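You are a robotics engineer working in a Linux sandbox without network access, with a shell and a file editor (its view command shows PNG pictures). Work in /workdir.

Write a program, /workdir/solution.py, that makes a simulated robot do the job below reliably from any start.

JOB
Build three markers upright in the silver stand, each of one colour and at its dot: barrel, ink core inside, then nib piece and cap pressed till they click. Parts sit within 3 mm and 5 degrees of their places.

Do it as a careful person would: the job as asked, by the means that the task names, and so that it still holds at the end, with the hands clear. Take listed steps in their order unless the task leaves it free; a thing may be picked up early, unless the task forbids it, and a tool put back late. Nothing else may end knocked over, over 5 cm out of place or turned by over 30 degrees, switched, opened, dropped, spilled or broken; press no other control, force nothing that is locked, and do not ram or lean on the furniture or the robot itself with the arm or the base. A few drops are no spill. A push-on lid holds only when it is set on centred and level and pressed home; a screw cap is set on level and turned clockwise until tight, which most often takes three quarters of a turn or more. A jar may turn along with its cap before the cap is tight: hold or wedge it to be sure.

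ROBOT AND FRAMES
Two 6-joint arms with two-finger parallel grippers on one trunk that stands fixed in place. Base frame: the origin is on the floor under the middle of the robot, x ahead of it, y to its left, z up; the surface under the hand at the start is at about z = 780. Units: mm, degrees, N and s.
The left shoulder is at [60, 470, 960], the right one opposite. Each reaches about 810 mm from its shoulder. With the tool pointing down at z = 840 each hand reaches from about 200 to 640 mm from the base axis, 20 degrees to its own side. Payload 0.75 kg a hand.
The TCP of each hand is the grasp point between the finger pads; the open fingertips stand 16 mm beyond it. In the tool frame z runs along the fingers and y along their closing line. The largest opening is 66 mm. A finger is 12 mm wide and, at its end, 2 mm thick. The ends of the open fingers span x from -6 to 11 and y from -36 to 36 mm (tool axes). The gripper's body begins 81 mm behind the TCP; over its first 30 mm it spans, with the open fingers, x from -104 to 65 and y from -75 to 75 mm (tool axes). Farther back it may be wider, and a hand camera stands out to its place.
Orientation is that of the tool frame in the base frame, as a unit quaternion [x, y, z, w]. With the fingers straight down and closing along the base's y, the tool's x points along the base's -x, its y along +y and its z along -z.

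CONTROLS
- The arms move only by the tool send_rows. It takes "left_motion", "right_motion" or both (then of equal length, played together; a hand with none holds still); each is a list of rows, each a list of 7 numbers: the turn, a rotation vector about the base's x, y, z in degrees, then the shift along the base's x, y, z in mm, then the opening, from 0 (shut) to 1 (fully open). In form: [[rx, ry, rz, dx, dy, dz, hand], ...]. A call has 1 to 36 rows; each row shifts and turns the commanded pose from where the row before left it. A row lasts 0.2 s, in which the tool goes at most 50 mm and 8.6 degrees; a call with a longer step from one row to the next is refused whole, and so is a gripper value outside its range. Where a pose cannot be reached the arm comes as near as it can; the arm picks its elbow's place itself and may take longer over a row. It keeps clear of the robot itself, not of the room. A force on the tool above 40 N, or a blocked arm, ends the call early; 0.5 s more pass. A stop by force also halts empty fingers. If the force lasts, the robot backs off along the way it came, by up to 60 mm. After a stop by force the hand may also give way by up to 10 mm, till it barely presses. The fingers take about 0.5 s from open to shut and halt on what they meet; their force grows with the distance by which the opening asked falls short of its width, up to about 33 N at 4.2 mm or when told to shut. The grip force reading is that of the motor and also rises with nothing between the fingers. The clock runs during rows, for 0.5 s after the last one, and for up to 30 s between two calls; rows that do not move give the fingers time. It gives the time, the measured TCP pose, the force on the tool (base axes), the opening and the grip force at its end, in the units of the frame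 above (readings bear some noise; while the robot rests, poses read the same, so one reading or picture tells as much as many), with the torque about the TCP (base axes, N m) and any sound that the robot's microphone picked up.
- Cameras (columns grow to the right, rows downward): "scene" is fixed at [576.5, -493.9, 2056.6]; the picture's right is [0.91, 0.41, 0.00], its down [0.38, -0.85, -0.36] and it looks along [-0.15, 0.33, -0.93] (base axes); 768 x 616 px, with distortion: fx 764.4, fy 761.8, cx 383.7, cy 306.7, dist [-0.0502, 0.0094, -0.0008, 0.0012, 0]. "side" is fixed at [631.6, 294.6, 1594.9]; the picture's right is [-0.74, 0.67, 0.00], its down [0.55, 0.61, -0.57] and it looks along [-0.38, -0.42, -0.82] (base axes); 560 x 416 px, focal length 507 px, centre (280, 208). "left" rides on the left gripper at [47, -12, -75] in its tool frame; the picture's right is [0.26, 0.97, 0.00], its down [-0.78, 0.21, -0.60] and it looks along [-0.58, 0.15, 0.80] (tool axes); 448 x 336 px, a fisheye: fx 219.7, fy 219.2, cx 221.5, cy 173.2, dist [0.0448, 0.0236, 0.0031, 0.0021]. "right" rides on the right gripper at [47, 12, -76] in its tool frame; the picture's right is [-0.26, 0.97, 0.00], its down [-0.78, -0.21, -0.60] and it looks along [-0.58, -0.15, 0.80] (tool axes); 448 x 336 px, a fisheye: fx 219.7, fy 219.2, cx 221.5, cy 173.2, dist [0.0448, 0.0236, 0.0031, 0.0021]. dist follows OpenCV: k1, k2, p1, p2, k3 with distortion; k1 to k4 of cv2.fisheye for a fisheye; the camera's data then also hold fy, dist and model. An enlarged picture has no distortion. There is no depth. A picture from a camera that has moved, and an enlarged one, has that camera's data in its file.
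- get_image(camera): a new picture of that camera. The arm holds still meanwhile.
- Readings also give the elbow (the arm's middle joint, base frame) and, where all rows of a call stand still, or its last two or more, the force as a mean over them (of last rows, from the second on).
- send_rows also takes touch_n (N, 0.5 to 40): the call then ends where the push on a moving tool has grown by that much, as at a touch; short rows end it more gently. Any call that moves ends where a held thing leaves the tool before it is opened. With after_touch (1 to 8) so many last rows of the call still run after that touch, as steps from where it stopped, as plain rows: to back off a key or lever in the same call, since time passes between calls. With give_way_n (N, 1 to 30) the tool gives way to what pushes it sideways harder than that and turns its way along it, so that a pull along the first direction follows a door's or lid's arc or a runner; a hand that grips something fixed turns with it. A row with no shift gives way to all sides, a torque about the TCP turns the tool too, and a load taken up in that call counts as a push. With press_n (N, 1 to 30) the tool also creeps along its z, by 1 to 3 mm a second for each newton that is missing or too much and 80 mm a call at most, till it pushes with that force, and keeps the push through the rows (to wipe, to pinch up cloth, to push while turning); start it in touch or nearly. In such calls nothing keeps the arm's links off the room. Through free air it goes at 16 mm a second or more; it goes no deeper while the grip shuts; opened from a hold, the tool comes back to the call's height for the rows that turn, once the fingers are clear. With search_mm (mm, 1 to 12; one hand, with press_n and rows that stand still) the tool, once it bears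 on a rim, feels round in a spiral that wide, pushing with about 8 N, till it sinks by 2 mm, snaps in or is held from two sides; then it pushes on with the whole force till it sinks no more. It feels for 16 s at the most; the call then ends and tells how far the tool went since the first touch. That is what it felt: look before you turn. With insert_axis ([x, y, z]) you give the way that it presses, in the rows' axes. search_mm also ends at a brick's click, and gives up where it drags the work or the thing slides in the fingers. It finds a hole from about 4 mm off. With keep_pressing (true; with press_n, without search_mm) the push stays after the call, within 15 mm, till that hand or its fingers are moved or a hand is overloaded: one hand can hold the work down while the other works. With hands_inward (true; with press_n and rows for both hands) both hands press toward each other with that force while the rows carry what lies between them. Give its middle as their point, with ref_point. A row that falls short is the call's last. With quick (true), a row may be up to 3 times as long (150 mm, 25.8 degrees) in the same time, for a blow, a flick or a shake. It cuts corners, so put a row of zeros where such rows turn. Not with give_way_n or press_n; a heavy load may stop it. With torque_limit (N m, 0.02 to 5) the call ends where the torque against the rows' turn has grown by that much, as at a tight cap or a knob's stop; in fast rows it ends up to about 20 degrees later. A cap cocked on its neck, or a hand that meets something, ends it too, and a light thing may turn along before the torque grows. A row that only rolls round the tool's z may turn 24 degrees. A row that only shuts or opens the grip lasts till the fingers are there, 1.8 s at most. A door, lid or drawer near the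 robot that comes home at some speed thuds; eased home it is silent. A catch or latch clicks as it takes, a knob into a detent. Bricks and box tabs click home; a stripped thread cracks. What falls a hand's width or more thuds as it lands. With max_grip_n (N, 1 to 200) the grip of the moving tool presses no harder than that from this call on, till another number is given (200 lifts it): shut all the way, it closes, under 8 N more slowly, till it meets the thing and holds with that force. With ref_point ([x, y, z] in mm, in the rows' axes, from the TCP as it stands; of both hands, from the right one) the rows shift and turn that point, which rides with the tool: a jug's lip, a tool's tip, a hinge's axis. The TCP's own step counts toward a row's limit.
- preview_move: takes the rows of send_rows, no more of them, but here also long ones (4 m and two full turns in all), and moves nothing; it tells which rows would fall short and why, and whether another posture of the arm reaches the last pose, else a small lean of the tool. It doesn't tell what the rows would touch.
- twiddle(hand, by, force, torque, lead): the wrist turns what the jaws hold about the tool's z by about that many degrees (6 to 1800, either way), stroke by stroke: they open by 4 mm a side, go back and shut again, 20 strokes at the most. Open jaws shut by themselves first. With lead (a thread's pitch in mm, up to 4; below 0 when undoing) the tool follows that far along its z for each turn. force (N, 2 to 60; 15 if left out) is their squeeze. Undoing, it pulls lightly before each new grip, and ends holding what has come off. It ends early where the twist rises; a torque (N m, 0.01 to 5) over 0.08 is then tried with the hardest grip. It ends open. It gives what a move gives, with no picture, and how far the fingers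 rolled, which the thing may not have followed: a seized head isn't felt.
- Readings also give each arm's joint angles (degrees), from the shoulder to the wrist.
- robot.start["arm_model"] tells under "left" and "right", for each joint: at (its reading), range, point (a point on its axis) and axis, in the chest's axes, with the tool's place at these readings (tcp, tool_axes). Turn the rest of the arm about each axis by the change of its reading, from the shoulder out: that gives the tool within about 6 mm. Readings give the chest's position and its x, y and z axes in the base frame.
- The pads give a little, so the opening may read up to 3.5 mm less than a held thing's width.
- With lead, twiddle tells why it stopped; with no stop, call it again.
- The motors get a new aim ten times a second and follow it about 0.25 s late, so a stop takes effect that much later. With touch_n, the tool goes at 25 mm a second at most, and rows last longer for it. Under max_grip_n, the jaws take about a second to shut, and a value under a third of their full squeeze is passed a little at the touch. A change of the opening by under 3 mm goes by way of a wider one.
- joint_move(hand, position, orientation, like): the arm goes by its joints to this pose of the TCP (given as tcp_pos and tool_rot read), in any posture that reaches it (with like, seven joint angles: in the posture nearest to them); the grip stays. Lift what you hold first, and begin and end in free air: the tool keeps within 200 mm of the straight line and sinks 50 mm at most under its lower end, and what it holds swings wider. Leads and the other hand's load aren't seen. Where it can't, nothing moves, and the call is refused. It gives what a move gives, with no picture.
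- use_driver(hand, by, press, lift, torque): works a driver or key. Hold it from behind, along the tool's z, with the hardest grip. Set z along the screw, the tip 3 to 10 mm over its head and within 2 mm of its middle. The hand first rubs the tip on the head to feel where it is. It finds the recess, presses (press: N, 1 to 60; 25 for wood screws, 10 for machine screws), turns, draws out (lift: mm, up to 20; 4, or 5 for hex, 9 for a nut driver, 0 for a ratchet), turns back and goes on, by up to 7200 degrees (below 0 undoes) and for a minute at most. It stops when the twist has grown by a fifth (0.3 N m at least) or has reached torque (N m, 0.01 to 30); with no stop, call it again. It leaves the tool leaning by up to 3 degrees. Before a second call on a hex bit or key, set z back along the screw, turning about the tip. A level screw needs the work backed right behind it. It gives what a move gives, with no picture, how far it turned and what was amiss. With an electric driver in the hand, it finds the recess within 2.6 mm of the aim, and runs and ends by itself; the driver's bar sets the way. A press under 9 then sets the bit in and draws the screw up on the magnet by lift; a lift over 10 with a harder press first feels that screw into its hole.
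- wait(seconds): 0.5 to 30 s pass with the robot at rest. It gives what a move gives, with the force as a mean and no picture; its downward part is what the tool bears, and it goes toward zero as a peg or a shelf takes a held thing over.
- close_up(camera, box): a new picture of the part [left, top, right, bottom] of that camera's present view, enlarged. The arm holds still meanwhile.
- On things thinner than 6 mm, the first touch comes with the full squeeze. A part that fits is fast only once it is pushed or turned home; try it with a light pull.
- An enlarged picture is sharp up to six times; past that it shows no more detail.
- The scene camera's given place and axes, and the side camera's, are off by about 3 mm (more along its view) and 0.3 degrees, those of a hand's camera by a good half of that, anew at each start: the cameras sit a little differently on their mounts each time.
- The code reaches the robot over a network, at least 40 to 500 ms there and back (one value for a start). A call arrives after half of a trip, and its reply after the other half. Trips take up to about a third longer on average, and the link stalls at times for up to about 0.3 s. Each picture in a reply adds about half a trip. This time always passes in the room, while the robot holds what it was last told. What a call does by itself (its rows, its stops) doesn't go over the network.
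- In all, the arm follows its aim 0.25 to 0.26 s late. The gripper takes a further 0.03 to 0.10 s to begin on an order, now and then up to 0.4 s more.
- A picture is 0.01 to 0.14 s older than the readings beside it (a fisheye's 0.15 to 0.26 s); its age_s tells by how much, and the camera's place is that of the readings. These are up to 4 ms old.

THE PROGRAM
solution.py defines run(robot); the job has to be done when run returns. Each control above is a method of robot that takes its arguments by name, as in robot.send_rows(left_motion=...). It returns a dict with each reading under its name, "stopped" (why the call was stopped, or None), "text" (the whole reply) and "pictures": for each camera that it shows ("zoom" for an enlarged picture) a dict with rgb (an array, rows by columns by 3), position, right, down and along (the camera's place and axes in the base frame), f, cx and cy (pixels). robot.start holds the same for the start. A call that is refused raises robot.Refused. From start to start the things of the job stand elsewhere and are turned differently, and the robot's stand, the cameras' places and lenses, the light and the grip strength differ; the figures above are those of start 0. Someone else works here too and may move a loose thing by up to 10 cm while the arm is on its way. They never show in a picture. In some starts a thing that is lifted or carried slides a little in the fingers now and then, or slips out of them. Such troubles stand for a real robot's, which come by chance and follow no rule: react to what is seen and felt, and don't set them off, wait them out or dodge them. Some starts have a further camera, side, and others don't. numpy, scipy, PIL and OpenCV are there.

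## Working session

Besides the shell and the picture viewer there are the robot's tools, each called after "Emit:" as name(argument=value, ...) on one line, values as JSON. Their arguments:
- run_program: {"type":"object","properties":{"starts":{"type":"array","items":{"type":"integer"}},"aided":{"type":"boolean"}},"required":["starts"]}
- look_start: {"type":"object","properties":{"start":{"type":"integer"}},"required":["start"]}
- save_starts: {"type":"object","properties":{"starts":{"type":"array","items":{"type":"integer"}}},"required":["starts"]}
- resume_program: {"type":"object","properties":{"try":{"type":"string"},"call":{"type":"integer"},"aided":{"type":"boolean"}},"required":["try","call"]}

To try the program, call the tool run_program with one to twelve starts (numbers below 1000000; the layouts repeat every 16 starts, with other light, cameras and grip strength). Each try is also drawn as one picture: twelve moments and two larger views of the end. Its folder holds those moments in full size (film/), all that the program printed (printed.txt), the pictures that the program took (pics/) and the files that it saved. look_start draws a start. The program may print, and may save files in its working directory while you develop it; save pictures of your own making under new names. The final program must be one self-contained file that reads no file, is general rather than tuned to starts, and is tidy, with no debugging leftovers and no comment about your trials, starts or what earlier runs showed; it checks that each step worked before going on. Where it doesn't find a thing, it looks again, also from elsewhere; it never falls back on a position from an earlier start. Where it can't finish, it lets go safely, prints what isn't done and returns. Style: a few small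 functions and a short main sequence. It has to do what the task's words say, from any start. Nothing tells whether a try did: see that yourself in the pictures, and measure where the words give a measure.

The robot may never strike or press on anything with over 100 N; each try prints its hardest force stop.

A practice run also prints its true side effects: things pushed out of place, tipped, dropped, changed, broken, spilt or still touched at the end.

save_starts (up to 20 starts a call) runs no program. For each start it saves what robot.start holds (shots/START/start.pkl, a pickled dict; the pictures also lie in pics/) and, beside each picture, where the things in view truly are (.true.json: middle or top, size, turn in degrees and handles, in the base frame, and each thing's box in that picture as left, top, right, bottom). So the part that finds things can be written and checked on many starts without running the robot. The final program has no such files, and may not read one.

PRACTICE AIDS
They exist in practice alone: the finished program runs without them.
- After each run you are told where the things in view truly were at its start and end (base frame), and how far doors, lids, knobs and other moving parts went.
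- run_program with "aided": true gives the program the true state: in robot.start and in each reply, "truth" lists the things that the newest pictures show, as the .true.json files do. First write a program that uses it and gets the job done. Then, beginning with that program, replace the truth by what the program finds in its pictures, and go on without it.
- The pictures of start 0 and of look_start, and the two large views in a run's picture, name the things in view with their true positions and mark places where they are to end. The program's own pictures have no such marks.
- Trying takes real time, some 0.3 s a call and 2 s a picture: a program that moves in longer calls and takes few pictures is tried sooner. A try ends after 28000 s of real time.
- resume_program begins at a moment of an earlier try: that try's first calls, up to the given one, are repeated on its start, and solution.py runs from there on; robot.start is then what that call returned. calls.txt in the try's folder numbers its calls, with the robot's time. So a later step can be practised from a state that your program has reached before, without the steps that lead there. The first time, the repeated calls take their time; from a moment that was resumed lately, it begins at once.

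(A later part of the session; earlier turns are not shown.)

Emit:
run_program(starts=[656007,784009,848010,976014])

```text
start 656007: the program ran to its end; ended at 871 s after 360 calls; force stops 0; side effects: none; picture: runs/055_start656007/film.png
truly, at the start (base frame, mm): red marker barrel middle [455.0, 220.0, 841.0], turned -90.0 degrees; red ink core middle [455.0, -172.0, 830.0], turned -90.0 degrees; purple marker barrel middle [455.0, 272.0, 841.0], turned -90.0 degrees; purple ink core middle [455.0, -68.0, 830.0], turned -90.0 degrees; blue marker barrel middle [455.0, 168.0, 841.0], turned -90.0 degrees; blue ink core middle [455.0, -120.0, 830.0], turned -90.0 degrees; red nib piece middle [279.0, 254.0, 798.0], turned 50.0 degrees; red marker cap middle [338.0, -64.0, 808.0], turned 7.0 degrees; purple nib piece middle [337.0, 87.0, 809.0], turned -116.0 degrees; purple marker cap middle [275.0, -89.0, 798.0], turned 52.0 degrees; blue nib piece middle [367.0, 199.0, 809.0], turned 61.0 degrees; blue marker cap middle [274.0, -231.0, 798.0], turned -159.0 degrees; marker stand middle [415.0, 50.0, 808.0], turned -90.0 degrees; marker parts board middle [400.0, 50.0, 796.0], turned -90.0 degrees; light green marker middle [626.0, -46.0, 790.0], turned 157.0 degrees; dark green fine tip cap middle [609.0, 272.0, 787.0], turned 54.0 degrees
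truly, at the end (base frame, mm): red marker barrel middle [423.0, 105.0, 847.0], turned -112.0 degrees; red ink core middle [423.0, 104.0, 848.0], turned -1.0 degrees; purple marker barrel middle [423.0, 50.0, 847.0], turned -121.0 degrees; purple ink core middle [422.0, 50.0, 848.0], turned -78.0 degrees; blue marker barrel middle [423.0, -5.0, 847.0], turned -111.0 degrees; blue ink core middle [423.0, -5.0, 848.0], turned -74.0 degrees; red nib piece middle [423.0, 105.0, 907.0], turned 52.0 degrees; red marker cap middle [423.0, 105.0, 919.0], turned 18.0 degrees; purple nib piece middle [423.0, 50.0, 907.0], turned -108.0 degrees; purple marker cap middle [423.0, 50.0, 919.0], turned 68.0 degrees; blue nib piece middle [423.0, -5.0, 907.0], turned 96.0 degrees; blue marker cap middle [423.0, -5.0, 919.0], turned -90.0 degrees; spray button middle [580.0, 625.0, 892.0], slid to -0.0 (shut 0.0, open 6.0); stamp cleaner spray middle [580.0, 625.0, 830.0], turned -90.0 degrees; dotted embossing plate middle [575.0, -525.0, 783.0], turned -88.0 degrees; stamp scrubber middle [575.0, 490.0, 786.0], turned -88.0 degrees
truly, parts that move: spray button slides from 0 (shut) to 6 (open) mm: -0 at the start, -0 to -0 on the way, -0 at the end

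start 784009: the program ran to its end; ended at 881 s after 376 calls; force stops 0; side effects: none; picture: runs/055_start784009/film.png
truly, at the start (base frame, mm): red marker barrel middle [405.0, 170.0, 841.0], turned -90.0 degrees; red ink core middle [405.0, -222.0, 830.0], turned -90.0 degrees; purple marker barrel middle [405.0, 222.0, 841.0], turned -90.0 degrees; purple ink core middle [405.0, -118.0, 830.0], turned -90.0 degrees; blue marker barrel middle [405.0, 118.0, 841.0], turned -90.0 degrees; blue ink core middle [405.0, -170.0, 830.0], turned -90.0 degrees; red nib piece middle [329.0, 235.0, 809.0], turned -21.0 degrees; red marker cap middle [275.0, -117.0, 808.0], turned -131.0 degrees; purple nib piece middle [327.0, 141.0, 809.0], turned -22.0 degrees; purple marker cap middle [341.0, -140.0, 808.0], turned -57.0 degrees; blue nib piece middle [347.0, 179.0, 809.0], turned 144.0 degrees; blue marker cap middle [242.0, -266.0, 798.0], turned 104.0 degrees; marker stand middle [365.0, 0.0, 808.0], turned -90.0 degrees; marker parts board middle [350.0, 0.0, 796.0], turned -90.0 degrees; light green marker middle [576.0, -96.0, 790.0], turned 157.0 degrees; dark green fine tip cap middle [559.0, 222.0, 787.0], turned 54.0 degrees
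truly, at the end (base frame, mm): red marker barrel middle [373.0, 55.0, 847.0], turned -101.0 degrees; red ink core middle [373.0, 55.0, 848.0], turned -113.0 degrees; purple marker barrel middle [373.0, 0.0, 847.0], turned -114.0 degrees; purple ink core middle [373.0, -1.0, 848.0], turned -81.0 degrees; blue marker barrel middle [373.0, -55.0, 847.0], turned -146.0 degrees; blue ink core middle [373.0, -55.0, 848.0], turned -80.0 degrees; red nib piece middle [373.0, 55.0, 907.0], turned -61.0 degrees; red marker cap middle [373.0, 55.0, 919.0], turned -121.0 degrees; purple nib piece middle [373.0, 0.0, 907.0], turned 7.0 degrees; purple marker cap middle [373.0, 0.0, 919.0], turned -96.0 degrees; blue nib piece middle [373.0, -55.0, 907.0], turned 74.0 degrees; blue marker cap middle [373.0, -55.0, 919.0], turned 144.0 degrees; spray button middle [530.0, 575.0, 892.0], slid to -0.0 (shut 0.0, open 6.0); stamp cleaner spray middle [530.0, 575.0, 830.0], turned -90.0 degrees; gift box lid middle [525.0, 740.0, 816.0], turned -84.0 degrees; dotted embossing plate middle [525.0, -575.0, 783.0], turned -88.0 degrees
truly, parts that move: spray button slides from 0 (shut) to 6 (open) mm: -0 at the start, -0 to -0 on the way, -0 at the end

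start 848010: the program ran to its end; ended at 871 s after 367 calls; force stops 0; side effects: none; picture: runs/055_start848010/film.png
truly, at the start (base frame, mm): red marker barrel middle [405.0, 120.0, 841.0], turned -90.0 degrees; red ink core middle [405.0, -272.0, 830.0], turned -90.0 degrees; purple marker barrel middle [405.0, 172.0, 841.0], turned -90.0 degrees; purple ink core middle [405.0, -168.0, 830.0], turned -90.0 degrees; blue marker barrel middle [405.0, 68.0, 841.0], turned -90.0 degrees; blue ink core middle [405.0, -220.0, 830.0], turned -90.0 degrees; red nib piece middle [251.0, 144.0, 809.0], turned 28.0 degrees; red marker cap middle [240.0, -174.0, 798.0], turned 5.0 degrees; purple nib piece middle [348.0, 69.0, 809.0], turned -144.0 degrees; purple marker cap middle [304.0, -192.0, 808.0], turned 165.0 degrees; blue nib piece middle [218.0, 123.0, 798.0], turned 170.0 degrees; blue marker cap middle [333.0, -315.0, 798.0], turned 167.0 degrees; marker stand middle [365.0, -50.0, 808.0], turned -90.0 degrees; marker parts board middle [350.0, -50.0, 796.0], turned -90.0 degrees; dark green fine tip cap middle [559.0, 172.0, 787.0], turned 54.0 degrees; light green marker middle [576.0, -146.0, 790.0], turned 157.0 degrees
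truly, at the end (base frame, mm): red marker barrel middle [373.0, 5.0, 847.0], turned -88.0 degrees; red ink core middle [374.0, 6.0, 848.0], turned -35.0 degrees; purple marker barrel middle [373.0, -50.0, 847.0], turned -128.0 degrees; purple ink core middle [373.0, -50.0, 848.0], turned -79.0 degrees; blue marker barrel middle [373.0, -105.0, 847.0], turned -121.0 degrees; blue ink core middle [373.0, -104.0, 848.0], turned -69.0 degrees; red nib piece middle [373.0, 5.0, 907.0], turned -20.0 degrees; red marker cap middle [373.0, 5.0, 919.0], turned 64.0 degrees; purple nib piece middle [373.0, -50.0, 907.0], turned 154.0 degrees; purple marker cap middle [373.0, -50.0, 919.0], turned 134.0 degrees; blue nib piece middle [373.0, -105.0, 907.0], turned 90.0 degrees; blue marker cap middle [373.0, -105.0, 919.0], turned 149.0 degrees; spray button middle [530.0, 525.0, 892.0], slid to -0.0 (shut 0.0, open 6.0); stamp cleaner spray middle [530.0, 525.0, 830.0], turned -90.0 degrees; gift box lid middle [525.0, 690.0, 816.0], turned -84.0 degrees; dotted embossing plate middle [525.0, -625.0, 783.0], turned -88.0 degrees
truly, parts that move: spray button slides from 0 (shut) to 6 (open) mm: -0 at the start, -0 to -0 on the way, -0 at the end

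start 976014: the program ran to its end; ended at 901 s after 355 calls; force stops 0; side effects: none; picture: runs/055_start976014/film.png
truly, at the start (base frame, mm): red marker barrel middle [505.0, 170.0, 841.0], turned -90.0 degrees; red ink core middle [505.0, -222.0, 830.0], turned -90.0 degrees; purple marker barrel middle [505.0, 222.0, 841.0], turned -90.0 degrees; purple ink core middle [505.0, -118.0, 830.0], turned -90.0 degrees; blue marker barrel middle [505.0, 118.0, 841.0], turned -90.0 degrees; blue ink core middle [505.0, -170.0, 830.0], turned -90.0 degrees; red nib piece middle [375.0, 273.0, 798.0], turned 95.0 degrees; red marker cap middle [401.0, -57.0, 808.0], turned -42.0 degrees; purple nib piece middle [412.0, 63.0, 809.0], turned 11.0 degrees; purple marker cap middle [341.0, -139.0, 798.0], turned 33.0 degrees; blue nib piece middle [446.0, 160.0, 809.0], turned -58.0 degrees; blue marker cap middle [432.0, -205.0, 808.0], turned -148.0 degrees; marker stand middle [465.0, 0.0, 808.0], turned -90.0 degrees; marker parts board middle [450.0, 0.0, 796.0], turned -90.0 degrees; light green marker middle [676.0, -96.0, 790.0], turned 157.0 degrees; white card panel middle [648.0, -295.0, 780.0]
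truly, at the end (base frame, mm): red marker barrel middle [473.0, 55.0, 847.0], turned -122.0 degrees; red ink core middle [473.0, 55.0, 848.0], turned -30.0 degrees; purple marker barrel middle [473.0, 0.0, 847.0], turned -63.0 degrees; purple ink core middle [473.0, 0.0, 848.0], turned -108.0 degrees; blue marker barrel middle [473.0, -55.0, 847.0], turned -39.0 degrees; blue ink core middle [474.0, -54.0, 848.0], turned -74.0 degrees; red nib piece middle [473.0, 55.0, 907.0], turned 136.0 degrees; red marker cap middle [473.0, 55.0, 919.0], turned -47.0 degrees; purple nib piece middle [473.0, 0.0, 907.0], turned -27.0 degrees; purple marker cap middle [473.0, 0.0, 919.0], turned 93.0 degrees; blue nib piece middle [473.0, -55.0, 907.0], turned 44.0 degrees; blue marker cap middle [473.0, -55.0, 919.0], turned -88.0 degrees; stamp cleaner spray middle [630.0, 575.0, 830.0], turned -90.0 degrees; dotted embossing plate middle [625.0, -575.0, 783.0], turned -88.0 degrees
truly, parts that move: spray button slides from 0 (shut) to 6 (open) mm: -0 at the start, -0 to -0 on the way, -0 at the end
```

```bash
cd /workdir && cmp solution.py runs/055_start976014/solution.py && cmp solution.py old/final_053.py && echo "final file = tested file"; cat runs/05[345]_*/printed.txt | wc -c; grep -nE "open\(|pickle|truth|imwrite|imread|import os|TODO|debug" solution.py; grep -n "print(" solution.py
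```

```text
final file = tested file
0
1481:            print(f'Trying again: {trouble}.')
1500:        print(f'Giving up: {trouble}.')
1506:            print(f'Not done: the {colour} marker lacks its {", ".join(due)}.')
```

View /workdir/runs/055_start976014/film.png

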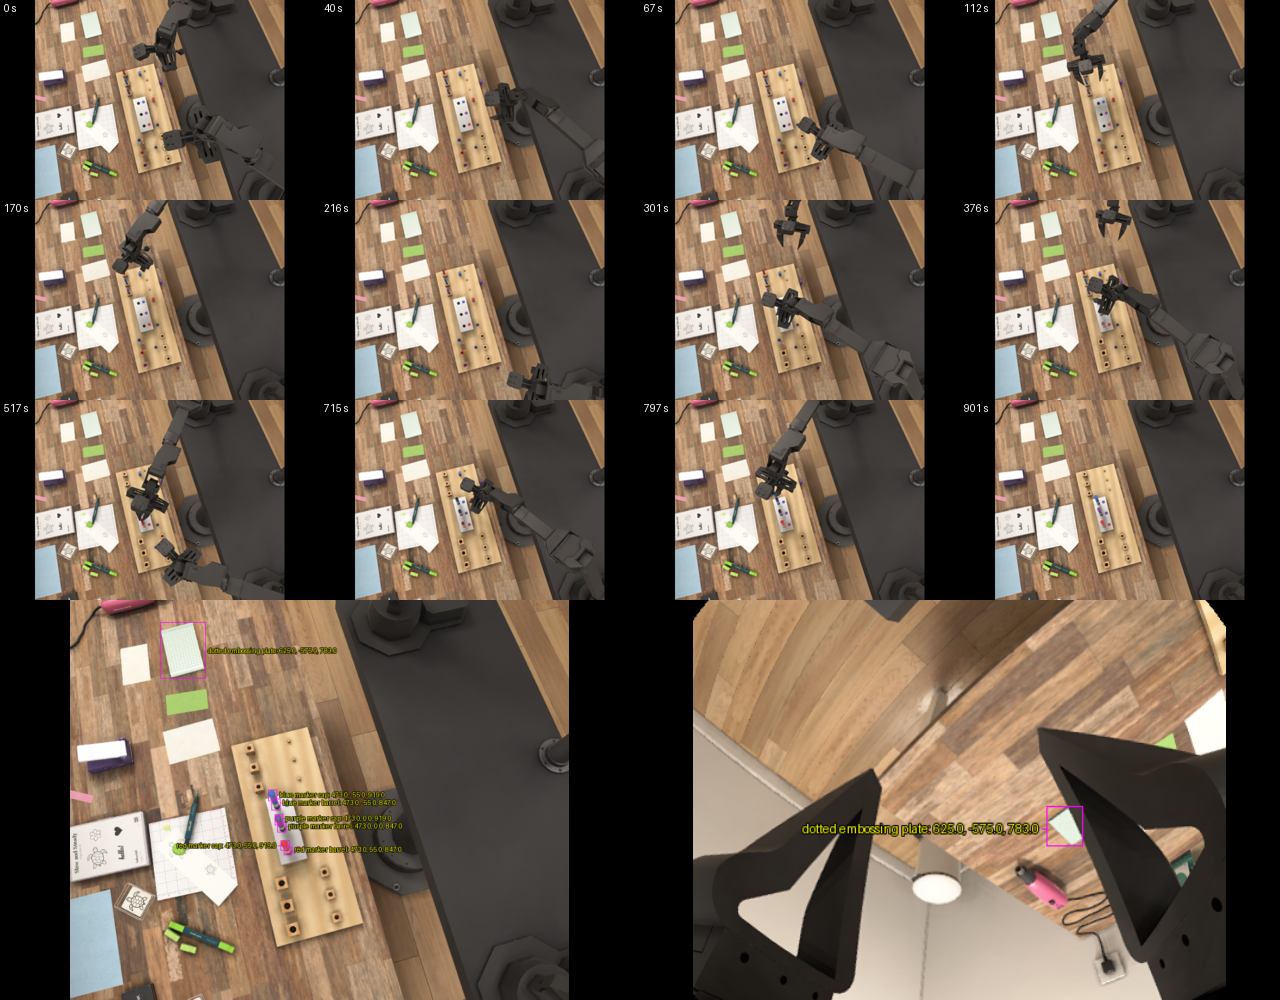

